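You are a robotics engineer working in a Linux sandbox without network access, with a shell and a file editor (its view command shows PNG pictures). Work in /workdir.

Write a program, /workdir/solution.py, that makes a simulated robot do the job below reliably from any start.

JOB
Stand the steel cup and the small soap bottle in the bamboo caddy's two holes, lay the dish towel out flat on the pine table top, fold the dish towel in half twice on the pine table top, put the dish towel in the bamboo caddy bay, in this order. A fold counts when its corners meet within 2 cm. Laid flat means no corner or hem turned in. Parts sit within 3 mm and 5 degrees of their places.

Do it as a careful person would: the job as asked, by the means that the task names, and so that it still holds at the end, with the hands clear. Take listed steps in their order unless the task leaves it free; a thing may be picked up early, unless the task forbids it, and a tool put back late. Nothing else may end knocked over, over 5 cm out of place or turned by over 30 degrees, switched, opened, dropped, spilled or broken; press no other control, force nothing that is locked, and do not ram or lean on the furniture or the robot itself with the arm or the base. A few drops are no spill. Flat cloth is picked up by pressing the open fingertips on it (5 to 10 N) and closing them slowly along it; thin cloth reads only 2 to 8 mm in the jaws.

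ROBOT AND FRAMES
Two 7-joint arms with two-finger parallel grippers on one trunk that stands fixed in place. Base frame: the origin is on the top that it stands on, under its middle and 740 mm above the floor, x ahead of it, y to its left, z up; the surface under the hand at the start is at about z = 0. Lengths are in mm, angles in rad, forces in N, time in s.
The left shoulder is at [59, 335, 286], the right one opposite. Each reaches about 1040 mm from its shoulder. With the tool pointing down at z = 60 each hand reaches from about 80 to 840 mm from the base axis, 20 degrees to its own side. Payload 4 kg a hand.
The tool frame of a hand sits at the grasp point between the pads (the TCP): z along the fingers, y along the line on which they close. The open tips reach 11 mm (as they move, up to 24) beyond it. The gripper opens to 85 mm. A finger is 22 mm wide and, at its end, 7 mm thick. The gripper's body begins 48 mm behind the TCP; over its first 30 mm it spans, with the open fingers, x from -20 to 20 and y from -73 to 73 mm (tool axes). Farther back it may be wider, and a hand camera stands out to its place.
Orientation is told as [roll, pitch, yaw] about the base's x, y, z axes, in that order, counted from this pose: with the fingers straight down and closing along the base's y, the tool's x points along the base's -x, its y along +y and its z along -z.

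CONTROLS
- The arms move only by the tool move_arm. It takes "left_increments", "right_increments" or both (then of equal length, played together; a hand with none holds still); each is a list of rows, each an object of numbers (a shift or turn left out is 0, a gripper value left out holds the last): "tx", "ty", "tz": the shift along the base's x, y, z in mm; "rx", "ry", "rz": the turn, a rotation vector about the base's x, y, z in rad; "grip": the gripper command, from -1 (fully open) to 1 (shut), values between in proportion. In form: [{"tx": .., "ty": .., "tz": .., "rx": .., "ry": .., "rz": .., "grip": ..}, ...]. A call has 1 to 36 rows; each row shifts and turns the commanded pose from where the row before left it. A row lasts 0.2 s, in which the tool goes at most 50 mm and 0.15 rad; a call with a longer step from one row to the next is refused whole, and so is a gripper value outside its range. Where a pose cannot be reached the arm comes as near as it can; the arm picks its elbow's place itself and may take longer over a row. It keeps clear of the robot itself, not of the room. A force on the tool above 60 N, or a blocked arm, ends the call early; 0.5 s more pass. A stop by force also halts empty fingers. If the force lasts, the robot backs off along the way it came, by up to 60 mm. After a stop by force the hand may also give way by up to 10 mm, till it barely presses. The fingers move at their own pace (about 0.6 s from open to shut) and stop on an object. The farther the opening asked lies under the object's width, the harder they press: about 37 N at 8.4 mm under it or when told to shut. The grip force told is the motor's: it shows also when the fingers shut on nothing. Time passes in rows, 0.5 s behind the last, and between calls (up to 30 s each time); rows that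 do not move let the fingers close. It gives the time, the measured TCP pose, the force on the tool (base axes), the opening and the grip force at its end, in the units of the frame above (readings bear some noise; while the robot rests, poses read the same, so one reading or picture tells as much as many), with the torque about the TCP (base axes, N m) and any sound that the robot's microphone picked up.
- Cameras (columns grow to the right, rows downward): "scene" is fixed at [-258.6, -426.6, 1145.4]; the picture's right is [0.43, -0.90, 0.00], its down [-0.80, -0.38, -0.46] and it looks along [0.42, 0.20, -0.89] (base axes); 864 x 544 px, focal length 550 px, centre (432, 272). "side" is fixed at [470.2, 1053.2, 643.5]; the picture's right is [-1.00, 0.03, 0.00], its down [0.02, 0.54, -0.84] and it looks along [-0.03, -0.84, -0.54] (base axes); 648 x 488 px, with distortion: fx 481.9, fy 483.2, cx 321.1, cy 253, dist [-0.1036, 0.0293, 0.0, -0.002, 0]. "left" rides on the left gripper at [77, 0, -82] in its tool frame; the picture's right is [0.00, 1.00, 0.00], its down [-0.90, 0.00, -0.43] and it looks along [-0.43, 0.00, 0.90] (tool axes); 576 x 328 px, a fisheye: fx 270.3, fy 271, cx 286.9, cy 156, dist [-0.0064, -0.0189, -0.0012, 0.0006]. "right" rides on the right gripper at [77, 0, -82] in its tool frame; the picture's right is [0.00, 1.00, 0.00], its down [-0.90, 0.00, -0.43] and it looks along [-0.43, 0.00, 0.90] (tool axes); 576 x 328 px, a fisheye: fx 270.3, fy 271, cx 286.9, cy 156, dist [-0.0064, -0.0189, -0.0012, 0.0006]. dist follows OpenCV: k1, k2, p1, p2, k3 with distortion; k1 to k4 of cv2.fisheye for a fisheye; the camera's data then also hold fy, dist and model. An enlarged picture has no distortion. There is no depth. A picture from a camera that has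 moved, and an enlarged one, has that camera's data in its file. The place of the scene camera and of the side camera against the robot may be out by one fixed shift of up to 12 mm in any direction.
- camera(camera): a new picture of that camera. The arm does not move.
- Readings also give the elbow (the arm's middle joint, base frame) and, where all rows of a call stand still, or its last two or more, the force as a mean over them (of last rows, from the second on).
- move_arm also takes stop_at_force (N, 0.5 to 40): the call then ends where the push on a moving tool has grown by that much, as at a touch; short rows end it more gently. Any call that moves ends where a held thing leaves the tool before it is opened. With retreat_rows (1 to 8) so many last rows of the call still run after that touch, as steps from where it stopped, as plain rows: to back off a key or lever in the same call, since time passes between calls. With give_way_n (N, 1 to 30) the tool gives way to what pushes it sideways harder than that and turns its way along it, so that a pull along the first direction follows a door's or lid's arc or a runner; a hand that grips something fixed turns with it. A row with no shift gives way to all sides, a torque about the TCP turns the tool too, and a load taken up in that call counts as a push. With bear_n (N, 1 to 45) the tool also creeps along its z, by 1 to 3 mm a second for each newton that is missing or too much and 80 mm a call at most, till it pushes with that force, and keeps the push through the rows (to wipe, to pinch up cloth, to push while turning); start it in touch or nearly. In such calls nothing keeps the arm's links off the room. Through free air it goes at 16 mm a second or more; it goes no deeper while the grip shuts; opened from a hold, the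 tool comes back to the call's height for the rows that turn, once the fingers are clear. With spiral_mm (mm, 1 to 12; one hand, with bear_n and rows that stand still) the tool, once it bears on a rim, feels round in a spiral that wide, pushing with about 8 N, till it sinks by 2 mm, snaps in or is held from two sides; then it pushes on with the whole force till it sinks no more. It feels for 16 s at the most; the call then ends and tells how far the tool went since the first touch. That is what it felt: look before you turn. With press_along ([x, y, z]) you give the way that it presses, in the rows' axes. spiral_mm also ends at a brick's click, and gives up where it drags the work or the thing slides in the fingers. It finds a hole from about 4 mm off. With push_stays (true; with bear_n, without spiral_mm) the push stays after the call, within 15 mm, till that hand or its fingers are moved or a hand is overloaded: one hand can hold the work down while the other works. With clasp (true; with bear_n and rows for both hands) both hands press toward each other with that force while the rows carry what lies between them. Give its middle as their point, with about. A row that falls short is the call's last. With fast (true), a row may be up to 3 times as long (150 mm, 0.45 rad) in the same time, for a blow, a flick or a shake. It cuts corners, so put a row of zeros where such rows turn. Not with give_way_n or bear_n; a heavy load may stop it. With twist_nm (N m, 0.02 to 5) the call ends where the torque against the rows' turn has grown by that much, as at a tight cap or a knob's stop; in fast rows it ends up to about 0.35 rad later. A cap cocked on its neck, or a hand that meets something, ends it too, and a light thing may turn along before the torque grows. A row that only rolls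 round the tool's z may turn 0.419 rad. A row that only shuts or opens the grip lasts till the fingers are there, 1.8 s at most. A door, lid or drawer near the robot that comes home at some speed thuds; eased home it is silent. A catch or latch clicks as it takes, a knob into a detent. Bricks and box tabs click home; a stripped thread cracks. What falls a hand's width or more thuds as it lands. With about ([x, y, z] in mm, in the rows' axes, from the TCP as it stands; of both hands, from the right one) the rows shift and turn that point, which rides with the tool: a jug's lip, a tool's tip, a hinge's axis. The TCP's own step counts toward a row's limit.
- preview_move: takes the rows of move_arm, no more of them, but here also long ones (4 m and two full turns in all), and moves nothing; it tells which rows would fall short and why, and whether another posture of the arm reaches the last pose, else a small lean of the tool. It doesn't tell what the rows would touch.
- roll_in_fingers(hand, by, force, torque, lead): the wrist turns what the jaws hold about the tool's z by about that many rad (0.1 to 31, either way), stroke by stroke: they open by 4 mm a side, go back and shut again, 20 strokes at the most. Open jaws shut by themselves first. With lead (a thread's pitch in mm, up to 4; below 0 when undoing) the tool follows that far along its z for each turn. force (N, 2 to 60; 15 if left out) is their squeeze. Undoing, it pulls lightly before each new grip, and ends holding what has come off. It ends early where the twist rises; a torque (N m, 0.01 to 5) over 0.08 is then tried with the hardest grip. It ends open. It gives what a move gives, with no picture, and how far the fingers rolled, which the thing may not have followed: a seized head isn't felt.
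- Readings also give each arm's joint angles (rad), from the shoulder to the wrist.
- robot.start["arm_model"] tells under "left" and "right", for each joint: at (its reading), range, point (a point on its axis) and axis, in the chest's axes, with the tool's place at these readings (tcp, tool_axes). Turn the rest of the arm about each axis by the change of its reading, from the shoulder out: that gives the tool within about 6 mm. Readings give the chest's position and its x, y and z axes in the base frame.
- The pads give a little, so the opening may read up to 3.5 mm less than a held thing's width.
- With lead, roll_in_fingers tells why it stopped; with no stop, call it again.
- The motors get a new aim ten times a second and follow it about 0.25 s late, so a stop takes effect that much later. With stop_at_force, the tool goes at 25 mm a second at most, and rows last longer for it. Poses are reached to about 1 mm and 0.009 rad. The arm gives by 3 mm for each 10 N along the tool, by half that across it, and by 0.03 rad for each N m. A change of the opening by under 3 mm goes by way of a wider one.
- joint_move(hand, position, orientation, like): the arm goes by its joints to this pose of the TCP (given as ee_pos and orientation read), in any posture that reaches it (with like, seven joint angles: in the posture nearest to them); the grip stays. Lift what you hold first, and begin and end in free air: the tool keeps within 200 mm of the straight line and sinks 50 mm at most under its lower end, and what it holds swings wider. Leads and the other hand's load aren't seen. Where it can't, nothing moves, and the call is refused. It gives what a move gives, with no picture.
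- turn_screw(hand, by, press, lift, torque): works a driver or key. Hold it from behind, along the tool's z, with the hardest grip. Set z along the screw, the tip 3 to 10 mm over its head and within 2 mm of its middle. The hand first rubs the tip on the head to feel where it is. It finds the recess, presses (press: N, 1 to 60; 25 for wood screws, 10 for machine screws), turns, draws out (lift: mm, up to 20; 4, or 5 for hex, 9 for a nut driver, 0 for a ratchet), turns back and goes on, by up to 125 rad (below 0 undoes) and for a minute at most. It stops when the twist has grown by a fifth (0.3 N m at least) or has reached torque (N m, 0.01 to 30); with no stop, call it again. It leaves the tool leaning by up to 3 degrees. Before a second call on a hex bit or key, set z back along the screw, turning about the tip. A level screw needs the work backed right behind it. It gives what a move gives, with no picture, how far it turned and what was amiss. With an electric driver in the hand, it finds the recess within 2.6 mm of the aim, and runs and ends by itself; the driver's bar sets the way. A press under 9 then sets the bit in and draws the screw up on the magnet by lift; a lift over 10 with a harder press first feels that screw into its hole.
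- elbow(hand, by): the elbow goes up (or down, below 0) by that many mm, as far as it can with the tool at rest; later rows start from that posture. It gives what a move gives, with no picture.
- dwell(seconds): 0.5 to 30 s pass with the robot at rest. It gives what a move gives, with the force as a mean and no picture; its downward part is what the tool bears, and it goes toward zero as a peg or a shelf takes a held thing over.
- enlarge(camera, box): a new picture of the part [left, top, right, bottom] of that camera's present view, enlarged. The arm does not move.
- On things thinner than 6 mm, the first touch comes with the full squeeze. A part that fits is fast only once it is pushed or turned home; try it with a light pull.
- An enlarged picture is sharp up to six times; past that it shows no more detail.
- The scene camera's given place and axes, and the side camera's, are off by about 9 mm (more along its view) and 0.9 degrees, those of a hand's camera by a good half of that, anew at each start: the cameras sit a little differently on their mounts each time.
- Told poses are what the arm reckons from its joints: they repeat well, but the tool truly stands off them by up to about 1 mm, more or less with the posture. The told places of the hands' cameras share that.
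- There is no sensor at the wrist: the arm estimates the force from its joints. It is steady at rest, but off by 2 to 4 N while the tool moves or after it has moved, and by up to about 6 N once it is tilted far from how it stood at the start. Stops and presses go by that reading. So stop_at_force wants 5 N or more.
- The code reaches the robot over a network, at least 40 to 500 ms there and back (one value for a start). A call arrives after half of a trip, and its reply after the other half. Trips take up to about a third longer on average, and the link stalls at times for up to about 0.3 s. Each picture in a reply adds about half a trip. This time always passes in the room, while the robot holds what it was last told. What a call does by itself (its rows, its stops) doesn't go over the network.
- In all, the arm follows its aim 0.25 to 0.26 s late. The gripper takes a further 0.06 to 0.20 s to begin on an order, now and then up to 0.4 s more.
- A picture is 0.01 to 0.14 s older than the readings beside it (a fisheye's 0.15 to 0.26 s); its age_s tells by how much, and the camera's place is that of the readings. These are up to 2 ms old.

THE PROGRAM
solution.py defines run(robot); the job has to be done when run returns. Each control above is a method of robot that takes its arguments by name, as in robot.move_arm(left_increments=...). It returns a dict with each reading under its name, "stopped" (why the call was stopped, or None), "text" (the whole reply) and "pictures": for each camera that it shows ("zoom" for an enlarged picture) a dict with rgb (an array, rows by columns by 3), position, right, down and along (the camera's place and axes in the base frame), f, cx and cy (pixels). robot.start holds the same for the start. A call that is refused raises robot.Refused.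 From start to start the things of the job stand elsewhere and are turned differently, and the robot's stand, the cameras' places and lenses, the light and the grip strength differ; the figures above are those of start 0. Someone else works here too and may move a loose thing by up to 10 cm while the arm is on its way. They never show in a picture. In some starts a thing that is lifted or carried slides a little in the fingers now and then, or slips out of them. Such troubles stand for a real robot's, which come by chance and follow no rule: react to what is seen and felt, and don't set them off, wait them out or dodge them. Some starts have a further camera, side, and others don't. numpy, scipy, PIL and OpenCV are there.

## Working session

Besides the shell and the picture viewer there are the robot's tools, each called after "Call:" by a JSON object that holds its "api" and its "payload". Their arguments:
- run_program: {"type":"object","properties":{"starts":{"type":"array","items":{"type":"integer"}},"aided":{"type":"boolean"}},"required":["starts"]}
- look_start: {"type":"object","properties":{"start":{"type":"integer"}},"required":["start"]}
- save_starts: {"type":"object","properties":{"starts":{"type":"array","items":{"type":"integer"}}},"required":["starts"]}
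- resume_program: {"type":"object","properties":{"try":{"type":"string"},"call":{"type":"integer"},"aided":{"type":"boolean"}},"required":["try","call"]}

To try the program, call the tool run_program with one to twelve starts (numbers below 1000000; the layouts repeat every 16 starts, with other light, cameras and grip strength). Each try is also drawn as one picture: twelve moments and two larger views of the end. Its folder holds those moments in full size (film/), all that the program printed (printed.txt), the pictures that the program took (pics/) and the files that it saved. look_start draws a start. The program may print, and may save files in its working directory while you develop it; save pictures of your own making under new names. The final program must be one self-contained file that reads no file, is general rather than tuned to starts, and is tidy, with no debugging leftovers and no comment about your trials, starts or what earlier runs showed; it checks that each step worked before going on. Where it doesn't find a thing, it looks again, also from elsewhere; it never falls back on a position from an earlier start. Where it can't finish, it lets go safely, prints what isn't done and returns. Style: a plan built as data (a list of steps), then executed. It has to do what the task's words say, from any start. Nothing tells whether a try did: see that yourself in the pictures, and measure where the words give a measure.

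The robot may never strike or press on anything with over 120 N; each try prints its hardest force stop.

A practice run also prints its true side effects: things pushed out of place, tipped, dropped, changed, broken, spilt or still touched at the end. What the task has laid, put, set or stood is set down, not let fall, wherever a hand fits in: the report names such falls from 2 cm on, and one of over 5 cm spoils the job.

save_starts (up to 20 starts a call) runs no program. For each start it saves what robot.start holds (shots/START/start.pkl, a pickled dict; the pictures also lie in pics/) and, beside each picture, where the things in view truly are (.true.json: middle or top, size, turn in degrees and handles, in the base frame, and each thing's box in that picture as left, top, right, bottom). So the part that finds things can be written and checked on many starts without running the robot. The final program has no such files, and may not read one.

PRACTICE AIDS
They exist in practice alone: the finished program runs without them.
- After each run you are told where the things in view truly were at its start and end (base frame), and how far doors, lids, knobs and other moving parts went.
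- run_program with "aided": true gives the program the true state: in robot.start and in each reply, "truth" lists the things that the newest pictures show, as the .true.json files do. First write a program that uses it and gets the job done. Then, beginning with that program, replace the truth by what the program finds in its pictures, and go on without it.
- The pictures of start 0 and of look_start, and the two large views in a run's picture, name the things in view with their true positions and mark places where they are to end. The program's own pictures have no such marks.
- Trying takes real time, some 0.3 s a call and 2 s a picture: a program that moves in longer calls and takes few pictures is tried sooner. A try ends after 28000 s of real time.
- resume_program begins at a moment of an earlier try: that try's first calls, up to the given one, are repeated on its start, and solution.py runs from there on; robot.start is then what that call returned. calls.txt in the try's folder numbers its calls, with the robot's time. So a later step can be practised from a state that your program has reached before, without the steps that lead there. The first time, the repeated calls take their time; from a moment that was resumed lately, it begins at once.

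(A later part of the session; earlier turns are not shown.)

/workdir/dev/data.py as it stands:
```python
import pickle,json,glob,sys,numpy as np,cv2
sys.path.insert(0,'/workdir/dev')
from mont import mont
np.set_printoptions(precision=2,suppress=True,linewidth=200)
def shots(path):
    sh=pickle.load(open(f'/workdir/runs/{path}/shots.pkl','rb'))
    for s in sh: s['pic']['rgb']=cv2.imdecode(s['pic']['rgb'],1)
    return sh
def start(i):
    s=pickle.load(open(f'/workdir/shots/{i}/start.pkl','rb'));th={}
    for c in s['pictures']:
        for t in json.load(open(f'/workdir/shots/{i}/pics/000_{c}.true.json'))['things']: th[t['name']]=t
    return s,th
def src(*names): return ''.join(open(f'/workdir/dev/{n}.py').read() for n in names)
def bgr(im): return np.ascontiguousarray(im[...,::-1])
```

```bash
cd /workdir; cat dev/p2_view.py dev/p4_cloth.py
```

```text
# ---------------------------------------------------------------- cameras

CAMERA_PLACE = np.array([76.8, 0.0, -81.6])
CAMERA_TILT = 0.4455
CAMERA_AXES = np.array([[0, 1, 0], [-np.cos(CAMERA_TILT), 0, -np.sin(CAMERA_TILT)],
                        [-np.sin(CAMERA_TILT), 0, np.cos(CAMERA_TILT)]])


class View:
    """A picture and its camera; `offset` is the camera's shift and turn on its mount."""

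    def __init__(self, picture, offset=None, gap=None):
        self.rgb = np.asarray(picture["rgb"], np.float32)
        self.focal = np.array([picture["f"], picture.get("fy", picture["f"])])
        self.centre = np.array([picture["cx"], picture["cy"]]) - 0.5
        self.model, self.lens = picture.get("model"), picture.get("dist")
        axes = np.array([picture["right"], picture["down"], picture["along"]], float)
        self.told = np.array(picture["position"], float), Rotation.from_matrix(axes).as_matrix()
        self.gap = gap
        self.mount(np.zeros(6) if offset is None else offset)

    def mount(self, offset):
        position, axes = self.told
        self.position, self.axes = position + offset[:3] @ axes, turn(offset[3:]) @ axes

    def from_tool(self, points):
        position, axes = self.told
        return position + (points - CAMERA_PLACE) @ CAMERA_AXES.T @ axes

    def pixels(self, points):
        local = (points - self.position) @ self.axes.T
        flat = local[..., :2] / np.maximum(local[..., 2:], 1e-3)
        radius = np.maximum(np.linalg.norm(flat, axis=-1, keepdims=True), 1e-9)
        if self.model == "fisheye":
            angle = np.minimum(np.arctan(radius), 1.3)
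            flat = flat / radius * angle * np.polyval([*self.lens[::-1], 1], angle ** 2)
            flat = np.where(angle < 1.02, flat, 9.0)
        elif self.model == "radial":
            flat = flat * np.polyval([self.lens[1], self.lens[0], 1], np.minimum(radius, 1.2) ** 2)
        return self.centre + self.focal * flat

    def rays(self, pixels):
        flat = (np.asarray(pixels, float) - self.centre) / self.focal
        if self.model == "fisheye":
            radius = np.maximum(np.linalg.norm(flat, axis=-1, keepdims=True), 1e-9)
            angle = radius
            for _ in range(5):
                angle = radius / np.polyval([*self.lens[::-1], 1], angle ** 2)
            flat = flat / radius * np.tan(np.minimum(angle, 1.4))
        return unit(np.concatenate([flat, np.ones_like(flat[..., :1])], axis=-1) @ self.axes)

    def on_level(self, pixels, z):
        rays = self.rays(pixels)
        return self.position + rays * (z - self.position[2]) / np.minimum(rays[..., 2:], -1e-3)

    def at_height(self, xy, seen_at, z):
        """Where a point that was taken to be at the height `seen_at` lies if it is at z."""
        share = (self.position[2] - z) / (self.position[2] - seen_at)
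        return self.position[:2] + (xy - self.position[:2]) * share

    def free(self):
        """The pixels that the camera's own hand does not hide."""
        mask = np.ones(self.rgb.shape[:2], np.uint8)
        if self.gap is not None:
            half = self.gap / 2
            tip = tip_reach(self.gap)
            for side in (-1, 1):
                finger = [[x * width, side * (half + y), tip + z] for x in (-1, 1) for width, y, z in
                          ((7, -1, 1), (9.5, 8, 0.5), (12, -1, -6), (12, 9, -5), (12, 16, -18), (12, -1, -42))]
                linkage = [[x, side * y, z] for x in (-22, 18) for y, z in
                           ((half + 1, tip - 36), (half + 30, tip - 34), (75, -60), (6, -75), (75, -80))]
                body = [[x, side * y, z] for x in (-38, 20) for y in (0, 32) for z in (-46, -90)]
                for part in (finger, linkage, body):
                    corners = np.clip(self.pixels(self.from_tool(np.array(part, float))), -3000, 3000)
                    cv2.fillConvexPoly(mask, cv2.convexHull(corners.astype(np.int32)), 0)
        return mask.astype(np.float32)

    def read(self, image, points):
        """The image's values at points of the room; zero outside of it."""
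        return read_pixels(image, self.pixels(points))


def read_pixels(image, pixels):
    flat = pixels.reshape(-1, 2).astype(np.float32)
    padded = np.pad(flat, ((0, -len(flat) % 1024), (0, 0))).reshape(-1, 1024, 2)
    values = cv2.remap(image, padded, None, cv2.INTER_LINEAR)
    return values.reshape(-1, *image.shape[2:])[:len(flat)].reshape(pixels.shape[:-1] + image.shape[2:])


class Grid:
    """A map of the table; rows run along x and columns along y."""

    def __init__(self, low, high, step):
        self.low, self.step = np.array(low, float), step
        self.xy = np.stack(np.meshgrid(*[np.arange(a, b, step) for a, b in zip(low, high)], indexing="ij"), axis=-1)

    def level(self, z):
        return np.concatenate([self.xy, np.full_like(self.xy[..., :1], z)], axis=-1)

    def read(self, image, xy):
        return read_pixels(image, ((xy - self.low) / self.step)[..., ::-1])

    def place(self, index):
        return self.low + np.array(index, float) * self.step

    def peak(self, score):
        index = np.unravel_index(np.argmax(score), score.shape)
        return self.place(index), float(score[index])


def blur(image, sigma):
    return cv2.GaussianBlur(image, (0, 0), sigma)


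def ramp(values, low, high):
    return np.clip((values - low) / (high - low), 0, 1).astype(np.float32)


def tints(rgb, sigma=0.8):
    """Per pixel: how yellow and how strong its colour is beside the wood's (0 and 1), and its brightness."""
    logs = np.log(blur(rgb, sigma) + 5)
    green_red, green_blue = logs[..., 1] - logs[..., 0], logs[..., 1] - logs[..., 2]
    wood = (green_red < -0.25) & (green_blue > 0.3) & (green_blue < 0.9) & (logs[..., 0] > 4.3)
    if wood.mean() < 0.02:
        usual = -0.38, 0.55, 4.7
    else:
        usual = np.median(green_red[wood]), np.median(green_blue[wood]), np.median(logs[..., 1][wood])
    return (green_red - usual[0] + 0.62 * (green_blue - usual[1]),
            (green_blue - green_red) / (usual[1] - usual[0]), np.exp(logs[..., 1] - usual[2]))


def line_points(a, b, count):
    """Points of an edge, and its direction at each."""
    a, b = np.array(a, float), np.array(b, float)
    return np.linspace(a, b, count), np.tile(unit(b - a), (count, 1))


def ring_points(middle, radius, z, count=40):
    around = toward(np.linspace(0, 2 * np.pi, count, endpoint=False)).T
    return np.c_[middle + radius * around, np.full(count, z)], np.c_[-around[:, 1], around[:, 0], np.zeros(count)]


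def join(edges):
    return tuple(np.concatenate(part) for part in zip(*edges))


def edge_normals(view, points, tangents):
    pixels = view.pixels(points)
    along = unit(view.pixels(points + 0.5 * tangents) - pixels)
    return pixels, np.stack([-along[..., 1], along[..., 0]], axis=-1)


def fit_edges(view, image, model, start, spreads, reaches, least_step, free=None):
    """Fits a model's edges to steps in an image that fall toward the right of each edge as pictured.

    Gives the model's figures and the share of its edge points that met such a step.
    """
    figures, share = np.array(start, float), 0.0
    for reach in reaches:
        pixels, normals = edge_normals(view, *model(figures))
        offsets = np.arange(-reach - 1, reach + 1.01, 0.25)
        places = pixels[:, None] + normals[:, None] * offsets[:, None]
        profile = read_pixels(image, places)
        steps = profile[:, :-8] - profile[:, 8:]
        best = np.argmax(steps * (1 - 0.3 * np.abs(offsets[4:-4]) / reach), axis=1)
        window = np.abs(np.arange(steps.shape[1]) - best[:, None]) <= 4
        top = steps[np.arange(len(best)), best]
        weights = np.maximum(steps - 0.6 * top[:, None], 0) * window + 1e-9
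        found = pixels + normals * ((weights @ offsets[4:-4]) / weights.sum(axis=1))[:, None]
        visible = read_pixels(np.ones_like(image) if free is None else free, places).min(axis=1) > 0.99
        good = visible & (top > least_step)
        if good.sum() < 8:
            return figures, 0.0

        def misses(trial):
            off = ((view.pixels(model(trial)[0]) - found) * normals).sum(axis=1)
            return np.r_[off[good], (trial - start) / spreads]

        figures = least_squares(misses, figures, loss="cauchy", f_scale=max(0.5, reach / 5), x_scale=spreads).x
        share = (np.abs(misses(figures)[:good.sum()]) < 1).sum() / max(visible.sum(), len(visible) / 2)
    return figures, share


def pad_outline(gap):
    """The edges of both open finger pads that stand out against the table, in the tool's frame."""
    edges = []
    for side in (-1, 1):
        inner, outer = side * (gap / 2 + 0.3), side * (gap / 2 + 7.5)
        for a, b, count in (([11, outer, -4], [11, outer, 5], 8),
                            ([9.2, outer - side, 10], [9.2, inner + 2 * side, 10], 10),
                            ([5, inner, 11], [-5, inner, 11], 12),
                            ([-11, inner, 3], [-11, inner, -23], 24)):
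            edges.append(line_points(*((a, b) if side < 0 else (b, a)), count))
    return join(edges)


def mount_offset(view):
    """How a hand's camera sits on its mount, from where the open fingers show; None if they do not."""
    image = np.log(np.maximum(blur(2 * view.rgb[..., 0] - view.rgb[..., 2], 0.7), 0) + 60)
    points, tangents = pad_outline(view.gap)
    points, tangents = view.from_tool(points), view.from_tool(points + tangents) - view.from_tool(points)
    view.mount(np.zeros(6))
    shifts = np.array(list(product(np.arange(-15, 15.1, 1.0), repeat=3)))
    scores = []
    for part in np.array_split(shifts, 16):
        pixels, normals = edge_normals(view, points - (part @ view.axes)[:, None], tangents)
        contrast = read_pixels(image, pixels - 2 * normals) - read_pixels(image, pixels + 2 * normals)
        scores.append(np.minimum(contrast, 0.6).mean(axis=1))

    def model(figures):
        view.mount(np.r_[figures[:3], 0, 0, figures[3]])
        return points, tangents

    start = np.r_[shifts[np.argmax(np.concatenate(scores))], 0]
    figures, share = fit_edges(view, image, model, start, np.array([8, 8, 8, 0.01]), (4, 2, 1.5), 0.12)
    return np.r_[figures[:3], 0, 0, figures[3]] if share > 0.7 else None
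# ---------------------------------------------------------------- seeing the towel

TOWEL_LENGTH, TOWEL_WIDTH = 411.0, 291.0
STRIPE_INSETS, STRIPE_HALF, STRIPE_PITCH = (21.0, 34.0), 7.0, 59.0


@dataclass
class Corner:
    """A corner of the towel; `long` and `short` run along its hems, `inset` is its hem's first stripe."""
    p: np.ndarray
    long: np.ndarray
    short: np.ndarray
    inset: float
    score: float
    blunt: float = 0.0


class Cloth:
    """The towel as seen from above: maps of where it is, and of its white stripes."""

    def __init__(self, views, room, z=2.0):
        self.grid = grid = Grid((60, room.right), (room.back + 12, room.right + 1260), 1.5)
        cover, white, core, weight = np.zeros((4,) + grid.xy.shape[:2], np.float32)
        for view in views:
            yellow, strength, _ = tints(view.rgb)
            free = view.read(cv2.erode(view.free(), np.ones((5, 5)), borderValue=0), grid.level(z))
            free = (free > 0.99) * np.maximum(-unit(grid.level(z) - view.position)[..., 2], 0) ** 4
            free = (free / np.maximum(view.position[2], 50) ** 2).astype(np.float32)
            pale = ramp(strength, 0.75, 0.45)
            yellow = yellow + 0.15 * ramp(blur(view.rgb[..., 1], 0.8), 215, 240)
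            cover += free * view.read(ramp(yellow - 0.02 - 0.16 * ramp(strength, 0.3, 1.1), -0.04, 0.08), grid.level(z))
            white += free * view.read(pale, grid.level(z))
            core += free * view.read(ramp(yellow, 0.25, 0.35) * (1 - pale), grid.level(z))
            weight += free
        self.seen = (weight > 0).astype(np.float32)
        cover, white, core = (layer / np.maximum(weight, 1e-12) for layer in (cover, white, core))
        core = ndimage.binary_opening(core > 0.5, np.ones((3, 3)))
        near = cv2.distanceTransform((~core).astype(np.uint8), cv2.DIST_L2, 3) * grid.step < 18
        labels, count = ndimage.label(ndimage.binary_opening((cover > 0.5) & near, np.ones((3, 3))))
        sizes = np.bincount(labels[core], minlength=count + 1)[1:]
        self.mask = ndimage.binary_fill_holes(labels == 1 + np.argmax(sizes)) if count else labels > 0
        self.area = self.mask.sum() * grid.step ** 2
        self.cover = np.where(ndimage.binary_erosion(self.mask, iterations=2), 1,
                              cover * ndimage.binary_dilation(self.mask, iterations=2)).astype(np.float32)
        self.white = white * self.cover

    def middle(self):
        return self.grid.xy[self.mask].mean(axis=0)

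    def outline(self):
        contour = max(cv2.findContours(self.mask.astype(np.uint8), cv2.RETR_EXTERNAL, cv2.CHAIN_APPROX_NONE)[0], key=len)
        return self.grid.place(contour[:, 0, ::-1])

    def cut_off(self):
        """The points of the outline beyond which nothing was seen."""
        outline = self.outline()
        inside = outline[:, 0] < self.grid.xy[-1, 0, 0] - 20
        return outline[inside & (self.grid.read(cv2.erode(self.seen, np.ones((7, 7))), outline) < 0.5)]

    def likeness(self, places, angles, side, inset):
        """How much the towel looks like a corner at these places, with its long hem at these angles."""
        def patch(image, us, vs):
            u, v = np.array(list(product(us, vs)), float).T
            long = toward(angles).T[:, None]
            short = side * long[..., ::-1] * [-1, 1]
            return self.grid.read(image, places[:, None] + u[:, None] * long + v[:, None] * short).mean(axis=1)

        bare, yellow = self.seen * (1 - self.cover), self.cover - self.white
        run, rise = np.arange(3, 28, 4), np.arange(3, inset + 10, 4)
        parts = [patch(bare, run, (-3, -6)), patch(bare, (-3, -6), rise),
                 patch(yellow, run, (2.5, 5)), patch(self.cover, (2.5, 5), rise),
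                 patch(yellow, run[:5], (inset - STRIPE_HALF - 3, inset - STRIPE_HALF - 7)),
                 patch(self.white, run[:4], inset + np.array([-4, 0, 4])),
                 0.6 + 0.4 * patch(yellow, run[:4], inset + STRIPE_HALF + np.array([4, 8]))]
        return np.prod(parts, axis=0)

    def corners(self, least=0.25):
        """The corners that lie open to view, the plainest first."""
        outline = self.outline()[::2]
        crowd = self.grid.read(cv2.filter2D(self.cover, -1, disc(12, self.grid.step)), outline)
        tips = outline[(crowd < 0.42) & (crowd <= ndimage.minimum_filter1d(crowd, 5, mode="wrap"))]
        found = []
        for tip in tips:
            trials = np.array(list(product(*(tip[:, None] + [-3, 0, 3]), np.arange(0, 2 * np.pi, 0.1))))
            scores = {kind: self.likeness(trials[:, :2], trials[:, 2], *kind)
                      for kind in product((-1, 1), STRIPE_INSETS)}
            side, inset = max(scores, key=lambda kind: scores[kind].max())
            best = trials[np.argmax(scores[side, inset])]
            trials = best + np.array(list(product(*[np.arange(-3, 3.1, 1)] * 2, np.arange(-0.16, 0.17, 0.04))))
            score = self.likeness(trials[:, :2], trials[:, 2], side, inset)
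            if score.max() > least:
                *p, angle = np.average(trials, axis=0, weights=score ** 8)
                found.append(Corner(np.array(p), toward(angle), side * across(toward(angle)), inset, float(score.max())))
        corners = []
        for corner in sorted(found, key=lambda c: -c.score):
            if all(dist(corner.p, other.p) > 15 for other in corners):
                corners.append(corner)
        return corners

    def grain(self):
        """The direction in which the stripes mostly run."""
        inside = ndimage.binary_erosion(self.mask, iterations=4)
        along_x, along_y = (slope[inside] for slope in np.gradient(blur(self.white, 1.5)))
        return across(toward(np.angle(((along_x + 1j * along_y) ** 2).sum()) / 2))

    def sides(self):
        """The four outermost tips, as two pairs that share a long side, the nearer pair and the left tips first."""
        outline, long = self.outline(), self.grain()
        long = long * np.sign(-long[1])
        return [[self.squared(outline[np.argmin(outline @ (along + short))], along, short) for along in (long, -long)]
                for short in (across(long), -across(long))]

    def squared(self, tip, long, short):
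        """The corner in which the two edges beside a tip meet, scored by the stripes next to it."""
        outline, lines = self.outline(), []
        off = outline - tip
        for along, aside in ((long, short), (short, long)):
            points = outline[(off @ along > 24) & (off @ along < 85) & (np.abs(off @ aside) < 0.5 * (off @ along) + 8)]
            if len(points) >= 10:
                line = cv2.fitLine(points.astype(np.float32), cv2.DIST_HUBER, 0, 0.01, 0.01)[:, 0].astype(float)
                lines.append((line[2:], line[:2] * np.sign(line[:2] @ along)))
        if len(lines) < 2 or abs(lines[0][1] @ lines[1][1]) > 0.6:
            return Corner(tip, long, short, 0.0, 0.0, 60.0)
        (a, long), (b, short) = lines
        p = a + long * ((b - a) @ across(short)) / (long @ across(short))
        blunt = ((outline - p) @ unit(long + short))[np.linalg.norm(outline - p, axis=1) < 60].min(initial=60)
        score, inset = max((self.striped(p, long, short, inset + shift, 112), inset)
                           for inset in STRIPE_INSETS for shift in (-3, -1.5, 0, 1.5, 3))
        return Corner(p, long, short, inset, score, float(blunt))

    def striped(self, p, long, short, inset, depth):
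        """How well the stripes beside a corner match those of a hem that lies flat, from 0 to 1."""
        u, v = np.arange(14, 42, 3.0), np.arange(1, depth, 1.0)
        white = self.grid.read(self.white, p + u[:, None, None] * long + v[:, None] * short).mean(axis=0)
        wanted = np.abs((v - inset + STRIPE_PITCH / 2) % STRIPE_PITCH - STRIPE_PITCH / 2) < STRIPE_HALF
        return float(np.minimum(white, wanted).sum() / np.maximum(white, wanted).sum())

    def edge_at(self, place, outward):
        """Where the outline crosses the line through a place, farthest in this direction."""
        outline = self.outline()
        off = outline - place
        return place + outward * (off @ outward)[np.abs(off @ across(outward)) < 10].max(initial=0.0)

    def shift_to(self, later, place):
        """How the outline near a place has shifted in a later look; None if it is not found again."""
        points = self.outline()
        points = points[np.linalg.norm(points - place, axis=1) < 45]
        points = points[later.grid.read(cv2.erode(later.seen, np.ones((9, 9))), points) > 0.5]
        if later.area < 300:
            return None
        if len(points) < 12:
            return np.zeros(2)
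        edge = later.mask ^ ndimage.binary_erosion(later.mask)
        away = np.minimum(cv2.distanceTransform((~edge).astype(np.uint8), cv2.DIST_L2, 5) * later.grid.step, 8)
        shifts = Grid((-14, -14), (15, 15), 1.0).xy.reshape(-1, 2)
        misses = later.grid.read(away, points + shifts[:, None]).mean(axis=1) + 0.04 * np.linalg.norm(shifts, axis=1)
        return shifts[np.argmin(misses)] if misses.min() < 4.5 else None
```

```bash
cd /workdir; cat dev/p5_eyes.py dev/e21.py dev/devlib.py dev/xlib.py dev/b.sh dev/mk.sh tmp/n.sh
```

```text
# ---------------------------------------------------------------- looking

HEADINGS = (0.0, 0.5, -0.5, 1.0, -1.0, 1.5, -1.5, 2.0, -2.0)


class Eyes:
    """Takes pictures with the hands' cameras."""

    def __init__(self, body):
        self.body = body
        self.offsets = {hand: [] for hand in HANDS}
        height, width = body.robot.start["pictures"]["left"]["rgb"].shape[:2]
        self.box = [(width - height) // 2, 0, (width + height) // 2, height]

    def picture(self, hand):
        body, offsets = self.body, self.offsets[hand]
        view = View(body.robot.enlarge(camera=hand, box=self.box)["pictures"]["zoom"], gap=body.gap(hand))
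        if len(offsets) < 3 and view.gap > FULL_GAP - 2:
            offset = mount_offset(view)
            if offset is not None:
                offsets.append(offset)
        view.mount(self.offset(hand))
        return view

    def first_views(self):
        """The hands' wide pictures from the start."""
        for hand in HANDS:
            self.picture(hand)
        return [View(self.body.robot.start["pictures"][hand], self.offset(hand), self.body.gap(hand)) for hand in HANDS]

    def offset(self, hand):
        return np.median(self.offsets[hand], axis=0) if self.offsets[hand] else np.zeros(6)

    def look_round(self, hand, spot, height):
        """A picture from above, taken from the side that leaves the arm most at ease."""
        shoulder = self.body.chains[hand].points[1, :2]
        headings = sorted(np.arange(-np.pi, np.pi, np.pi / 8),
                          key=lambda h: abs(dist(spot - (0.3 * height + 170) * toward(h), shoulder) - 430))
        return self.look(hand, spot, height, headings[:8])

    def look(self, hand, spot, height, headings=HEADINGS):
        """A picture from above, with the spot in the middle of what the fingers leave free."""
        def poses():
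            for tilt, z in ((0.0, height), (-0.25, height), (0.25, height), (0.0, 0.8 * height)):
                for heading in headings:
                    R = grip_frame(heading, CAMERA_TILT + tilt)
                    camera = at(spot - z * np.tan(0.29 + tilt) * toward(heading), z)
                    yield Pose(camera - R @ CAMERA_PLACE, R, FULL_GAP)

        if not self.body.go_to_any(hand, poses()):
            raise Trouble(f"the {hand} hand cannot look at {np.round(spot)}")
        return self.picture(hand)


SEARCH_SPOTS = ((-330, 230), (-600, 130), (-120, 170), (-480, 330), (-330, 520), (-680, 260), (-330, 90))


class Site:
    """What is known of the room, the caddy and the vessels; SEARCH_SPOTS count from the room's corner."""

    def __init__(self, body, eyes):
        self.body, self.eyes = body, eyes
        self.caddy, self.empty, self.views = None, [CUP, BOTTLE], []
        self.places, self.lost_near = {}, {}

    def survey(self):
        """Finds the walls, then the caddy and the vessels."""
        body = self.body
        if not self.views:
            self.views = [(view, 4) for view in self.eyes.first_views()]
        self.views.append((View(body.robot.camera(camera="scene")["pictures"]["scene"]), 0.4))
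        walls = find_walls(self.views)
        if None in walls:
            raise Trouble("the walls behind the table do not show")
        body.room = Room(walls[0] - 12, walls[1] + 15)
        for hand, chain in body.chains.items():
            body.room.put(hand + " pillar", chain.points[1], chain.points[1, 2] + 55, rounding=50)
        views = self.search(lambda: self.caddy and len(self.places) == 2)
        walls = find_walls(self.views + [(view, 8) for view in views])
        body.room.back, body.room.right = walls[0] - 8, walls[1] + 8
        self.inspect_caddy()

    def search(self, found, near=()):
        """Looks from place after place for the caddy and for the vessels that are missing, till `found()`."""
        room, views = self.body.room, []
        for spot in [*near, *(np.add(spot, (room.back, room.right)) for spot in SEARCH_SPOTS)]:
            try:
                views.append(self.eyes.look_round("right", spot, 360))
            except Trouble:
                continue
            for vessel in self.empty:
                place = None if vessel in self.places else find_vessel(views[-1], vessel, room)
                if place is not None:
                    self.note_vessel(vessel, place)
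            if not self.caddy:
                self.note_caddy(find_caddy(views))
            if found():
                return views
        missing = [vessel.name for vessel in self.empty if vessel not in self.places] + ["caddy"] * (not self.caddy)
        raise Trouble("not found: " + ", ".join(missing))

    def note_vessel(self, vessel, place, foot=0.0):
        if place is None:
            self.lost_near[vessel] = self.places.pop(vessel)
        else:
            self.places[vessel] = place
            self.body.room.put(vessel.name, place, foot + vessel.height, rounding=vessel.radius)

    def note_caddy(self, caddy):
        if caddy:
            self.caddy = caddy
            self.body.room.put("caddy", caddy.middle, CADDY_TOP, CADDY_HALF, toward(caddy.yaw))
            for vessel in {CUP, BOTTLE} - set(self.empty):
                self.note_vessel(vessel, caddy.place(vessel.hole), CADDY_FLOOR)

    def locate(self, vessel):
        if vessel not in self.places:
            self.search(lambda: vessel in self.places, [self.lost_near[vessel]])
            self.inspect_caddy()
        return self.places[vessel]

    def confirm_in_hole(self, vessel):
        """Looks whether a vessel stands in its hole."""
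        self.empty.remove(vessel)
        self.note_caddy(self.caddy)
        try:
            view, hole = self.inspect_caddy(), self.caddy.place(vessel.hole)
            seen = fit_vessel(view, vessel, hole, 9, CADDY_FLOOR)
            note("confirm", vessel.name, seen is not None and seen - hole)
            if seen is None or dist(seen, hole) > 6:
                raise Trouble(f"the {vessel.name} is not in its hole")
        except Trouble:
            self.empty.append(vessel)
            self.note_vessel(vessel, None)
            raise

    def inspect_caddy(self):
        """Takes the caddy's exact place afresh; gives the picture that shows it."""
        for local, height in (((-110, 0), 280), ((-40, 0), 380), ((-100, 0), 330), ((40, 0), 400)):
            view = self.eyes.look_round("right", self.caddy.place(local), height)
            caddy = fit_caddy(view, self.caddy, self.empty)
            if not caddy:
                self.note_caddy(find_caddy([view], None if len(self.empty) == 2 else self.caddy.yaw))
                caddy = fit_caddy(view, self.caddy, self.empty)
            if caddy:
                self.note_caddy(caddy)
                return view
        raise Trouble("the caddy's edges do not show")
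V={}
class FakeSite:
    def __init__(s,x):
        s.body=x.b; s.eyes=Eyes(x.b); s.caddy=Caddy(np.array(x.d.th['bamboo caddy']['centre'][:2],float) if 'centre' in x.d.th.get('bamboo caddy',{}) else x.C,0.); s.caddy=Caddy(x.C,0.)
        for v in (CUP,BOTTLE): x.b.room.put(v.name,s.caddy.place(v.hole),6+v.height,rounding=v.radius)
        for hand,chain in x.b.chains.items(): x.b.room.put(hand+' pillar',chain.points[1],chain.points[1,2]+55,rounding=50)
def make_watch(x):
    n=[0]
    def watch(tag,cloth,sides,wrong):
        if cloth is None: x.d.tag=tag; x.d.enlarge(camera='right',box=SQ); x.show(tag); x.d.tag='w'; return
        n[0]+=1; x.d.shots[-1]['tag']=t=f'{tag}{n[0]}' if tag=='spread' else tag; x.show(f'== {t} call {len(x.d.log)}'); c=x.own(); out=[]
        for s in sides:
            for k in s:
                i=np.argmin(np.linalg.norm(c[:,:2]-k.p,axis=1)); d=c[i,:2]-k.p
                out.append(f"{'*' if any(k is w for w in wrong) else ' '}c{i} b{k.blunt:.0f} s{k.score:.2f} i{k.inset:.0f} d({d@k.long:.0f},{d@k.short:.0f},z{c[i,2]:.0f})")
        P=np.array([[k.p for k in s] for s in sides]); pair=lambda i,j:round(dist(c[i],c[j]))
        note(f'   A{cloth.area/TOWEL_LENGTH/TOWEL_WIDTH:.3f} L',np.linalg.norm(P[:,0]-P[:,1],axis=1).round(),'W',np.linalg.norm(P[0]-P[1],axis=1).round(),'|'.join(out),
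             '' if tag=='spread' else f'PAIRS {pair(0,1)} {pair(2,3)} ALL {max(pair(i,j) for i,j in combinations(range(4),2))}')
    return watch
def setup(robot):
    global watch
    x=X(robot); d=x.d
    if 'rgb' not in d.start.get('pictures',{}).get('left',{}): d.start=dict(d.start,pictures={'left':{'rgb':np.zeros((328,576,3))}})
    watch=make_watch(x); x.rng=np.random.default_rng(int(abs(sum(x.W()['centre']))*10+abs(robot.start['left_ee_pos'][0])*10)); return x,ClothHands(FakeSite(x))
def run(robot):
    x,hands=setup(robot); ch=lambda *a:a[x.rng.integers(len(a))]
    V.update(rounds=8,pull=ch(330,380),pullz=ch(90,160),sweep=ch(2.0,3.5),brush=1.5,inset2=ch(55,72),stow=ch(46,56),stowz=ch(6,18)); note(V)
    try:
        Spreader(hands).spread(); f=Folder(hands); f.fold_once(); f.fold_again(); f.stow()
    except Trouble as e: print('TROUBLE',e); note('END',e)
    finally: x.d.save()
import pickle, time
SQ=[124,0,452,328]
class Dev:
    """wraps robot: keeps truth and logs"""
    def __init__(s,robot):
        s.r=robot; s.start=robot.start; s.Refused=robot.Refused; s.th={}; s.shots=[]; s.log=[]; s.tag=''; s.t=0; s.last=robot.start
        s.note(robot.start)
    def note(s,res):
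        for t in res.get('truth') or []: s.th[t['name']]=t
    def __getattr__(s,name):
        f=getattr(s.r,name)
        def g(**kw):
            res=f(**kw); s.note(res)
            if 'time_s' in res: s.t=res['time_s']; s.last=res
            s.log.append(dict(name=name,kw=kw,tag=s.tag,state={a:b for a,b in res.items() if a not in('pictures','arm_model')}))
            if name in('camera','enlarge'):
                for k,p in res['pictures'].items():
                    q=dict(p); q['rgb']=cv2.imencode('.png',np.ascontiguousarray(p['rgb']))[1]
                    s.shots.append(dict(tag=s.tag,cam=kw['camera'],kind=name,pic=q,truth=res.get('truth'),t=s.t,
                        state={a:b for a,b in s.last.items() if a not in('pictures','text','truth','arm_model')}))
            return res
        return g
    def save(s):
        pickle.dump(s.shots,open('shots.pkl','wb')); pickle.dump(s.log,open('log.pkl','wb'))
def say(b,tag,hands=HANDS):
    r=b.state
    print(tag,'t',r['time_s'],(r['stopped'] or '')[:60],*[f"| {h[0]} {r[h+'_ee_pos']} F{r[h+'_wrist_force']} g{r[h+'_finger_gap']} q{np.round(r[h+'_joint angles'],1).tolist()}" for h in hands],flush=True)

def note(*a):
    with open('notes.txt','a') as f: print(*a,file=f)
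class X:
    def __init__(s,robot):
        s.d=d=Dev(robot); s.b=b=Body(d)
        if 'pine table top' not in d.th or 'bamboo caddy' not in d.th or 'dish towel' not in d.th: d.camera(camera='scene'); d.shots.clear()
        s.T=T=np.array(d.th['pine table top']['top']); b.room=Room(T[0]+390,T[1]-610)
        s.C=T[:2]+[60,-320]; b.room.put('caddy',s.C,40,(168,103)); s.Y=max(T[1]+30,0); s.off={}
    def W(s): return s.d.th['dish towel']
    def own(s): return np.array(s.W()['own_corners'])
    def show(s,tag):
        w=s.W(); c=s.own(); note(tag,int(s.d.t),'|'.join(' '.join(map(str,p)) for p in c.astype(int)),'o',w['lies_open'],'top',int(w['top_z']),'s',*np.linalg.norm(c-np.roll(c,-1,0),axis=1).round().astype(int).tolist())
    def look(s,h,xy,z,tag,headings=(0,0.5,-0.5,1,-1,1.5,-1.5),quiet=False):
        plans=[([Pose(at(xy,z)-grip_frame(hd,l)@[77,0,-82],grip_frame(hd,l),85)],()) for l in (0.44,0.2) for hd in headings]
        p=s.b.choose(h,plans)
        if p is None: raise Trouble('no look')
        s.b.reach(h,p[0]); s.b.move({h:p[0]},rest=1); s.d.tag=tag
        v=View(s.d.enlarge(camera=h,box=SQ)['pictures']['zoom'],gap=s.b.gap(h))
        if s.off.get(h) is None: s.off[h]=mount_offset(v)
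        v.mount(s.off[h] if s.off[h] is not None else np.zeros(6))
        if not quiet: s.show(tag)
        return v
    def snap(s,tag,p=None,cam='scene',r=110):
        d=s.d; d.tag=tag
        if cam=='scene':
            pic=dict(rgb=np.zeros((2,2,3)),f=550,cx=432,cy=272,position=[-258.6,-426.6,1145.4],right=[.43,-.9,0],down=[-.8,-.38,-.46],along=[.42,.2,-.89])
            u=View(pic).pixels(np.array(s.W()['centre'] if p is None else p,float))
            u=np.clip(u,[r,r],[864-r,544-r]); d.enlarge(camera='scene',box=[int(u[0]-r),int(u[1]-r),int(u[0]+r),int(u[1]+r)])
        else: d.camera(camera=cam)
        s.show(tag)
    def pinch_plans(s,h,p,headings,later,gap=40,leans=(0,0.25,-0.25,0.5)):
        for lean in leans:
            for hd in headings:
                R=grip_frame(hd,lean); tip=R@[-np.sign(lean)*8,0,23]
                for lt in later(hd):
                    yield ([Pose(at(p,80)-tip,R,gap),Pose(at(p,0)-tip,R)],[Pose(at(p,60)-tip,R,0)]+lt,hd,lean)
    def pinch(s,h,plan,gap=40,force=7,say=True):
        b=s.b; path,later=plan[:2]; b.reach(h,path,later); low=path[1]
        b.move({h:[low.shifted([0,0,16])]}); b.move({h:[low.shifted([0,0,-8])]},stride=5,stop_at_force=6)
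        b.play({h:[{'grip':grip_for(x)} for x in np.linspace(gap-4,0,8)]+[{'grip':1}]*2},bear_n=force,press_along=[0,0,-1])
        if say: print('pinch',h,np.round(plan[2:],2).tolist(),b.pose(h).p.tolist(),'gap',b.gap(h),flush=True)

def closeup(x,h,P,tag,heads,elev=1.0,far=170,half=45):
    """camera looks at P from the elevation elev, travelling along one of the headings"""
    b=x.b; P=np.array(P,float)
    def poses():
        for hd in heads:
            ray=at(toward(hd)*np.cos(elev),-np.sin(elev)); R=grip_frame(hd,CAMERA_TILT-0.25+np.pi/2-elev)
            yield Pose(P-far*ray-R@CAMERA_PLACE,R,85)
    if not b.go_to_any(h,poses()): note('no closeup',tag); return
    po=b.pose(h); loc=CAMERA_AXES@(po.R.T@(P-po.p)-CAMERA_PLACE); u=np.array([287,156])+270*loc[:2]/loc[2]; r=270*half/far
    x.d.tag=tag; x.d.enlarge(camera=h,box=[int(u[0]-r),max(int(u[1]-r),0),int(u[0]+r),max(int(u[1]-r),0)+int(2*r)]); x.show(tag); x.d.tag='w'
def side(x,P,tag,half=50,cam='side'):
    d=x.d
    if cam not in x.off: d.tag='cam'; x.off[cam]=View(d.camera(camera=cam)['pictures'][cam]); d.shots.pop()
    v=x.off[cam]; P=np.array(P() if callable(P) else P,float); u=v.pixels(P); r=v.focal[0]*half/dist(P,v.position)
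    d.tag=tag; d.enlarge(camera=cam,box=[int(u[0]-r),int(u[1]-r),int(u[0]-r)+int(2*r),int(u[1]-r)+int(2*r)]); x.show(tag); d.tag='w'
def press_plan(t,h,P,heading,gap=0.,moves=()):
    def ps():
        for lean in (0,0.25,0.5,-0.25):
            for hd in sorted(wrap(heading+np.array([0,np.pi])),key=abs):
                dn=tips_at(P,0,grip_frame(hd,lean),gap); yield [dn.shifted(90*UP,gap),dn],[dn.shifted(at(m,0)) for m in moves]
    pl=t.body.choose(h,ps(),10)
    if pl is None: raise Trouble('no press plan')
    t.body.reach(h,*pl); return pl[0][1]
def touch(b,h,dn):
    b.move({h:[dn.shifted(16*UP,dn.gap)]},stride=30); b.move({h:[dn.shifted(-8*UP)]},stride=5,stop_at_force=6)
def drag(b,h,moves,force,step=6,spin=0):
    rows=[{'tx':0}]*2
    for m in moves:
        n=max(int(np.linalg.norm(m[:2])/step),int(abs(m[2])/.12) if len(m)>2 else 0,1); rows+=[{'tx':m[0]/n,'ty':m[1]/n,'rz':(m[2] if len(m)>2 else 0)/n}]*n
    return b.play({h:rows},bear_n=force,press_along=[0,0,-1])
def far_near(x):
    c=x.own()[:,:2]; far,near=((1,2),(0,3)) if c[1,0]+c[2,0]>c[0,0]+c[3,0] else ((0,3),(1,2))
    if c[far[0],1]<c[far[1],1]: far,near=far[::-1],near[::-1]
    return far,near
def hand_pics(x,tag,box=(187,40,387,240)):
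    x.d.tag=tag
    for h in HANDS: x.d.enlarge(camera=h,box=list(box))
    x.show(tag); x.d.tag='w'
#!/bin/bash
cd /workdir; dev/mk.sh p0_head p1_motion p2_view p3_find p4_cloth p5_eyes p6_vessel p7_towel devlib xlib "$@"
#!/bin/bash
cd /workdir; for n in "$@"; do cat dev/$n.py; echo; done > solution.py; python3 -c "import solution" && echo built; rm -rf __pycache__
#!/bin/bash
# brief notes: n.sh run starts...
r=$1; shift; for s in "$@"; do echo "## $s"; grep -v -E '^(gap|   A|taut|hang)' runs/${r}_start$s/notes.txt | sed -E 's/^== ([a-z0-9]+) call ([0-9]+) [0-9]+ .* o ([0-9.]+) .*/\n\1@\2 \3/; s/^take (.)[a-z]+ \[[^]]*\] /\1 /; s/spread/s/' | tr '\n' '~' | sed 's/~~/\n/g; s/~/; /g' | tr -s ' '; echo; done
```

```bash
cd /workdir; sed -n 1,110p dev/p7_old.py | head -130; grep -n "def " dev/p7_old.py; cat tmp/mv.py tmp/ov.py tmp/raw.py tmp/lg.py
```

```text
# ---------------------------------------------------------------- handling the towel

BITE, CORNER_INSET, RISE = 42.0, 14.0, 70.0


def tips_at(xy, z, R, gap=0.0):
    """The pose that has the fingertips over a point, with their lowest edge at the height z."""
    tilt = 8 * abs(R[2, 0]) + (gap / 2 + 5) * abs(R[2, 1])
    return Pose(at(xy, z + tilt) - tip_reach(gap) * R[:, 2], R, gap)


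@dataclass(frozen=True)
class Bite:
    """How far inside a hem the inner finger comes down, how wide the fingers stand, and how hard they press."""
    depth: float = 42.0
    gap: float = 48.0
    press: float = 7.0
    tilt: float = 0.0
    rows: int = 8


@dataclass
class Pinch:
    """A hold across a hem."""
    hand: str
    hem: np.ndarray
    inward: np.ndarray
    heading: float
    lean: float
    bite: Bite

    def frame(self):
        return tipped(grip_frame(self.heading, self.lean), self.inward, self.bite.tilt)

    def middle(self):
        return self.hem + (self.bite.depth - self.bite.gap / 2) * self.inward

    def approach(self):
        down = tips_at(self.middle(), 0, self.frame(), self.bite.gap)
        return [down.shifted(-95 * down.R[:, 2], FULL_GAP), down.shifted(16 * UP, down.gap), down]

    def lifted(self, z):
        return tips_at(self.middle(), z, self.frame())


def pinches(hand, hem, inward, bite=Bite()):
    """The ways of pinching a hem at a point, the squarest first."""
    for skew, lean in ((0, 0), (0, 0.25), (0, -0.25), (0, 0.5), (0, -0.5), (0.35, 0.3), (-0.35, 0.3),
                       (0.35, -0.3), (-0.35, -0.3), (0.35, 0.55), (-0.35, 0.55)):
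        angle = bearing(inward) + skew
        for heading in sorted(wrap(angle + np.array([-0.5, 0.5]) * np.pi), key=lambda h: abs(h - 0.3 * SIDES[hand])):
            yield Pinch(hand, hem, toward(angle), heading, lean, bite)


def with_rise(poses):
    return [*poses, poses[-1].shifted(RISE * UP, FULL_GAP)]


def corner_pinches(hand, corner):
    return pinches(hand, corner.p + (CORNER_INSET if corner.score else 22.0) * corner.long, corner.short)


class Towel:
    """Spreads, folds and stows the towel."""

    def __init__(self, body, eyes, caddy, spot):
        self.body, self.eyes, self.caddy, self.spot = body, eyes, caddy, spot
        beside_caddy = caddy.place(CADDY_HALF * [[1, 1], [1, -1], [-1, 1], [-1, -1]])[:, 1].max()
        self.middle_y = max(beside_caddy + TOWEL_LENGTH / 2 + 60, 0.0)
        self.near_x = min(body.room.back - TOWEL_WIDTH - 100, 310.0)

    # ---- looking

    def park(self, hand):
        """Takes a hand out of the way, to its own side."""
        body, here = self.body, self.body.pose(hand)
        if SIDES[hand] * (here.p[1] - self.middle_y) > 290 and here.p[2] > 150:
            return
        headings = sorted(HEADINGS, key=lambda h: abs(wrap(h - bearing(here.R[:, 0]))))
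        if not body.go_to_any(hand, (Pose(np.array([x, self.middle_y + SIDES[hand] * y, 180.0]),
                                          tipped(grip_frame(heading), AHEAD, 0.2), FULL_GAP)
                                     for heading, y, x in product(headings, (310, 360), (460, 400, 520)))):
            raise Trouble(f"the {hand} hand finds no place to wait")

    def survey(self, height=410.0):
        """Looks at the towel from above, from more places if it does not show whole."""
        spot, views = self.spot, []
        self.park("right")
        for _ in range(4):
            views.append(self.eyes.look("left", spot, height))
            cloth = Cloth(views, self.body.room)
            if cloth.area < 3000:
                raise Trouble("the towel is not in sight")
            hidden = cloth.cut_off()
            if len(hidden) < 4:
                break
            spot = hidden[np.argmax(np.linalg.norm(hidden - spot, axis=1))]
            spot = spot + 90 * unit(cloth.middle() - spot)
        self.spot = cloth.middle()
        return cloth

    # ---- holding

    def holds(self, hand):
        return 0.7 < self.body.gap(hand) < 25

    def tips(self, hand):
        here = self.body.pose(hand)
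        return here.p + tip_reach(self.body.gap(hand)) * here.R[:, 2]

6:def tips_at(xy, z, R, gap=0.0):
32:    def frame(self):
35:    def middle(self):
38:    def approach(self):
42:    def lifted(self, z):
46:def pinches(hand, hem, inward, bite=Bite()):
55:def with_rise(poses):
59:def corner_pinches(hand, corner):
66:    def __init__(self, body, eyes, caddy, spot):
74:    def park(self, hand):
85:    def survey(self, height=410.0):
104:    def holds(self, hand):
107:    def tips(self, hand):
111:    def close_on(self, pinch):
124:    def plan(self, hand, ways):
129:    def take(self, pinch, later, *_):
141:    def release(self, hands, gap=70.0):
148:    def let_go(self):
153:            def lowered(hand, x, upright):
166:    def first_possible(self, choices, rising=False, **options):
178:    def pull(self, cloth):
191:        def plans():
208:    def laying(self, hand, heading, half, lean=1.05, end_lean=0.0):
216:    def plan_lay(self, hand, corner):
218:        def plans():
226:    def lay(self, pair):
240:        def both(half, marks, **shape):
258:    def watch(self, tag):
261:    def spread_once(self, cloth):
274:    def folding(self, pinch, goal, height, end_lean):
284:def levelled(R):
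import sys; sys.path.insert(0,'/workdir/dev')
from data import *
for a in sys.argv[1:]:
    r,_,rng=a.partition(':'); sh=pickle.load(open(f"/workdir/runs/{r.replace('.','_start')}/shots.pkl",'rb')); lo,hi=map(int,rng.split('-')); last=None
    for k,s in list(enumerate(sh))[lo:hi+1]:
        w=[t for t in s['truth'] or [] if t['name']=='dish towel']
        if not w: continue
        c=np.array(w[0]['own_corners']).astype(int); st=s['state']
        print(r,k,s['tag'],s['cam'][0],(c if last is None else np.c_[(c-last)[:,:2],c[:,2]]).tolist(),*[f"{h[0]}{np.round(st[h+'_ee_pos']).astype(int).tolist()}g{st[h+'_finger_gap']}" for h in('left','right') if st[h+'_ee_pos'][2]<130]); last=c
exec(open('/workdir/tmp/views.py').read())
# ov.py cols size half run[:tags] : rectified survey pictures round the true centre, with true corners
cols,size,half=map(int,sys.argv[1:4]); ims=[]
for a in sys.argv[4:]:
    r,_,tags=a.partition(':'); r=r.replace('.','_start'); sh=shots(r); vs={int(n.split()[1]):(v,w) for n,v,w in towel_views([r])}
    last=None
    for k,s in enumerate(sh):
        t=s['tag']; ok=(t in tags.split(',') or str(k) in tags.split(',') or t.replace('spread','s') in tags.split(',')) if tags else t[:4] in('spre','fold','stow')
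        if not ok or k not in vs: continue
        v,w=vs[k]; c=np.array(w['own_corners']); mid=(np.minimum(c[:,:2].min(0),w['centre'][:2])+np.maximum(c[:,:2].max(0),w['centre'][:2]))/2 if w['lies_open']>.4 else np.array(w['centre'][:2]); G=Grid(mid-half,mid+half,2*half/size)
        acc=np.zeros(G.xy.shape[:2]+(3,),np.float32); wt=np.zeros(G.xy.shape[:2]+(1,),np.float32)
        for j in range(k,k-3,-1):
            if j not in vs or np.abs(np.array(vs[j][1]['own_corners'])-c).max()>2 or vs[j][0].position[2]<250: break
            u=vs[j][0]; f=(u.read(u.free(),G.level(2))[...,None]>.99)*(wt==0); acc+=f*u.read(u.rgb,G.level(2)); wt+=f
        if not wt.any(): acc=v.read(v.rgb,G.level(2))
        im=np.clip(bgr(acc[::-1,::-1])*1.2,0,255).astype(np.uint8)[:size,:size].copy()
        P=lambda p:tuple((size-1-(np.asarray(p)[:2]-G.low)/G.step)[::-1].round().astype(int).tolist())
        for i,p in enumerate(c): cv2.circle(im,P(p),2,(255,0,0),-1); cv2.putText(im,str(i),P(p[:2]+[4,-4]),0,.5,(255,0,0),1)
        cv2.putText(im,f"{r.replace('_start','.')} {k} {t} {w['lies_open']}",(4,14),0,.45,(255,255,0),1); ims.append(im)
mont(ims,'/workdir/tmp/a.png',cols,size); print(len(ims))
import sys; sys.path.insert(0,'/workdir/dev')
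from data import *
# raw.py cols size run[:tags] ...
cols,size=map(int,sys.argv[1:3]); ims=[]
for a in sys.argv[3:]:
    r,_,tags=a.partition(':'); r=r.replace('.','_start')
    for k,s in enumerate(shots(r)):
        if tags and s['tag'] not in tags.split(',') and str(k) not in tags.split(','): continue
        im=bgr(s['pic']['rgb']); im=cv2.resize(im,(size,int(size*im.shape[0]/im.shape[1])),interpolation=cv2.INTER_AREA); cv2.putText(im,f"{r.replace('_start','.')} {k} {s['tag']}",(4,16),0,.5,(255,255,0),1); ims.append(im)
mont(ims,'/workdir/tmp/a.png',cols,size); print(len(ims))
import sys; sys.path.insert(0,'/workdir/dev')
from data import *
L=pickle.load(open('/workdir/runs/%s/log.pkl'%sys.argv[1].replace('.','_start'),'rb')); a,b=int(sys.argv[2]),int(sys.argv[3]); hs=sys.argv[4] if len(sys.argv)>4 else 'lr'
for k,l in list(enumerate(L))[a:b or None]:
    s=l['state']
    if 'time_s' not in s: print(k,l['name'],l['tag']); continue
    print(k,l['name'][:5],l['tag'],{x:y for x,y in l['kw'].items() if 'incr' not in x and x not in('position','orientation','like','press_along')},[(x[0],len(y)) for x,y in l['kw'].items() if 'incr' in x],s['time_s'],(s['stopped'] or '')[:70],*[f"|{h[0]} {np.round(s[h+'_ee_pos']).astype(int).tolist()} F{np.round(s[h+'_wrist_force']).astype(int).tolist()} g{s[h+'_finger_gap']},{s[h+'_finger_force']}" for h in('left','right') if h[0] in hs])
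    if len(sys.argv)>5: print('   ',s['text'][:int(sys.argv[5])].replace('\n',' / '))
```

```bash
cd /workdir; sed -n 195,287p dev/p7_old.py; ls runs | grep -E '^010'; for d in runs/010_start*; do echo $d; grep -E "fold|stow|PAIR|spread" $d/printed.txt $d/notes.txt 2>/dev/null | cut -c1-200 | head -8; done | head -70
```

```text
                    between = (pinch.middle() + goal) / 2
                    yield pinch, [pinch.lifted(40), tips_at(between, 90, frame),
                                  tips_at(goal - 40 * way, 40, frame), tips_at(goal, 8, frame)]

        self.park(other_hand(hand))
        plan = self.plan(hand, plans())
        if plan is None:
            raise Trouble("no side of the towel is in reach")
        self.take(*plan)
        body.move({hand: plan[1]}, stride=25)
        self.release([hand])
        self.spot = goal - 200 * way

    def laying(self, hand, heading, half, lean=1.05, end_lean=0.0):
        """Poses that hang the towel before the wall and draw it toward the robot onto the table."""
        y, frame = self.middle_y + SIDES[hand] * half, grip_frame(heading)
        end = self.near_x + BITE
        far, top = min(end + TOWEL_WIDTH + 80, self.body.room.back - 32), TOWEL_WIDTH + 15
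        marks = ((far - 30, top + 10, lean), (far, top - 10, lean), (end + 50, 25, end_lean + 0.2), (end, 8, end_lean))
        return [tips_at((x, y), z, tipped(frame, AHEAD, angle)) for x, z, angle in marks]

    def plan_lay(self, hand, corner):
        """A pinch at a corner, the poses after it and the heading at which to hold the hem; None if out of reach."""
        def plans():
            for pinch in corner_pinches(hand, corner):
                heading = -SIDES[hand] * np.pi / 2 * np.sign(toward(pinch.heading) @ corner.long)
                for end_lean in (0.0, -0.3):
                    yield pinch, [pinch.lifted(50), *self.laying(hand, heading, 190, end_lean=end_lean)], heading

        return self.plan(hand, plans())

    def lay(self, pair):
        """Takes two tips of a long side, draws the hem between them taut and lays the towel down.

        False if they are out of reach.
        """
        body, pair = self.body, dict(zip(HANDS, sorted(pair, key=lambda corner: -corner.p[1])))
        self.park("left")
        plans = {hand: self.plan_lay(hand, pair[hand]) for hand in HANDS}
        if not all(plans.values()):
            return False
        for hand in HANDS:
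            self.take(*plans[hand])
        body.move({hand: plans[hand][1][:1] for hand in HANDS}, stride=25)

        def both(half, marks, **shape):
            return {hand: self.laying(hand, plans[hand][2], half, **shape)[marks] for hand in HANDS}

        half = min(dist(*map(self.tips, HANDS)) / 2 - 15, 170)
        self.first_possible((both(half, slice(1), lean=lean) for lean in (1.05, 0.85, 1.2)), stride=35)
        body.move({hand: [body.pose(hand).shifted([0, SIDES[hand] * (191 - half), 0])] for hand in HANDS},
                  stride=4, stop_at_force=5.5)
        half = (self.tips("left")[1] - self.tips("right")[1]) / 2
        note("taut", round(2 * half))
        self.watch("hang")
        if not all(self.holds(hand) for hand in HANDS):
            raise Trouble("a corner slipped out")
        self.first_possible((both(half - 3, slice(1, None), lean=lean, end_lean=end)
                             for end in (0.0, -0.15, -0.3) for lean in (1.05, 0.85, 1.2)), rising=True, stride=20)
        self.release(HANDS)
        self.spot = np.array([self.near_x + TOWEL_WIDTH / 2, self.middle_y])
        return True

    def watch(self, tag):
        pass

    def spread_once(self, cloth):
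        """One try at getting the towel flatter."""
        if cloth.area > 0.55 * TOWEL_LENGTH * TOWEL_WIDTH:
            sides = cloth.tips()
            note("tips", [[(np.round(c.p).astype(int).tolist(), int(c.inset), round(c.score, 2)) for c in s] for s in sides])
            for a, b in sorted(sides, key=lambda side: -sum(c.score for c in side)):
                if abs(a.p[1] - b.p[1]) > 150 and self.lay((a, b)):
                    return
        note("pull", round(cloth.area / TOWEL_LENGTH / TOWEL_WIDTH, 2))
        self.pull(cloth)

    # ---- folding

    def folding(self, pinch, goal, height, end_lean):
        """Poses that carry a pinched hem over to the place `goal`."""
        way = unit(goal - pinch.hem)
        end, frame = goal - pinch.bite.depth * way, grip_frame(pinch.heading + wrap(bearing(way) - bearing(pinch.inward)))
        half = dist(goal, pinch.hem) / 2
        top = 0.88 * (half - pinch.bite.depth)
        marks = ((pinch.middle() + 12 * way, 18, 0), (goal - half * way, top, 0.5), (end - 25 * way, height + 22, 1), (end, height, 1))
        return [tips_at(xy, z, tipped(frame, -way, share * end_lean)) for xy, z, share in marks]


def levelled(R):
    """The upright frame nearest to this one."""
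    axis = np.cross(R[:, 2], -UP)
    return turn(unit(axis) * np.arccos(np.clip(-R[2, 2], -1, 1))) @ R
010_start0
010_start1
010_start12
010_start13
010_start14
010_start15
010_start2
010_start5
010_start6
010_start8
runs/010_start0
runs/010_start1
runs/010_start12
runs/010_start12/printed.txt:TROUBLE fold1 no plan
runs/010_start13
runs/010_start14
runs/010_start15
runs/010_start2
runs/010_start5
runs/010_start6
runs/010_start8
```

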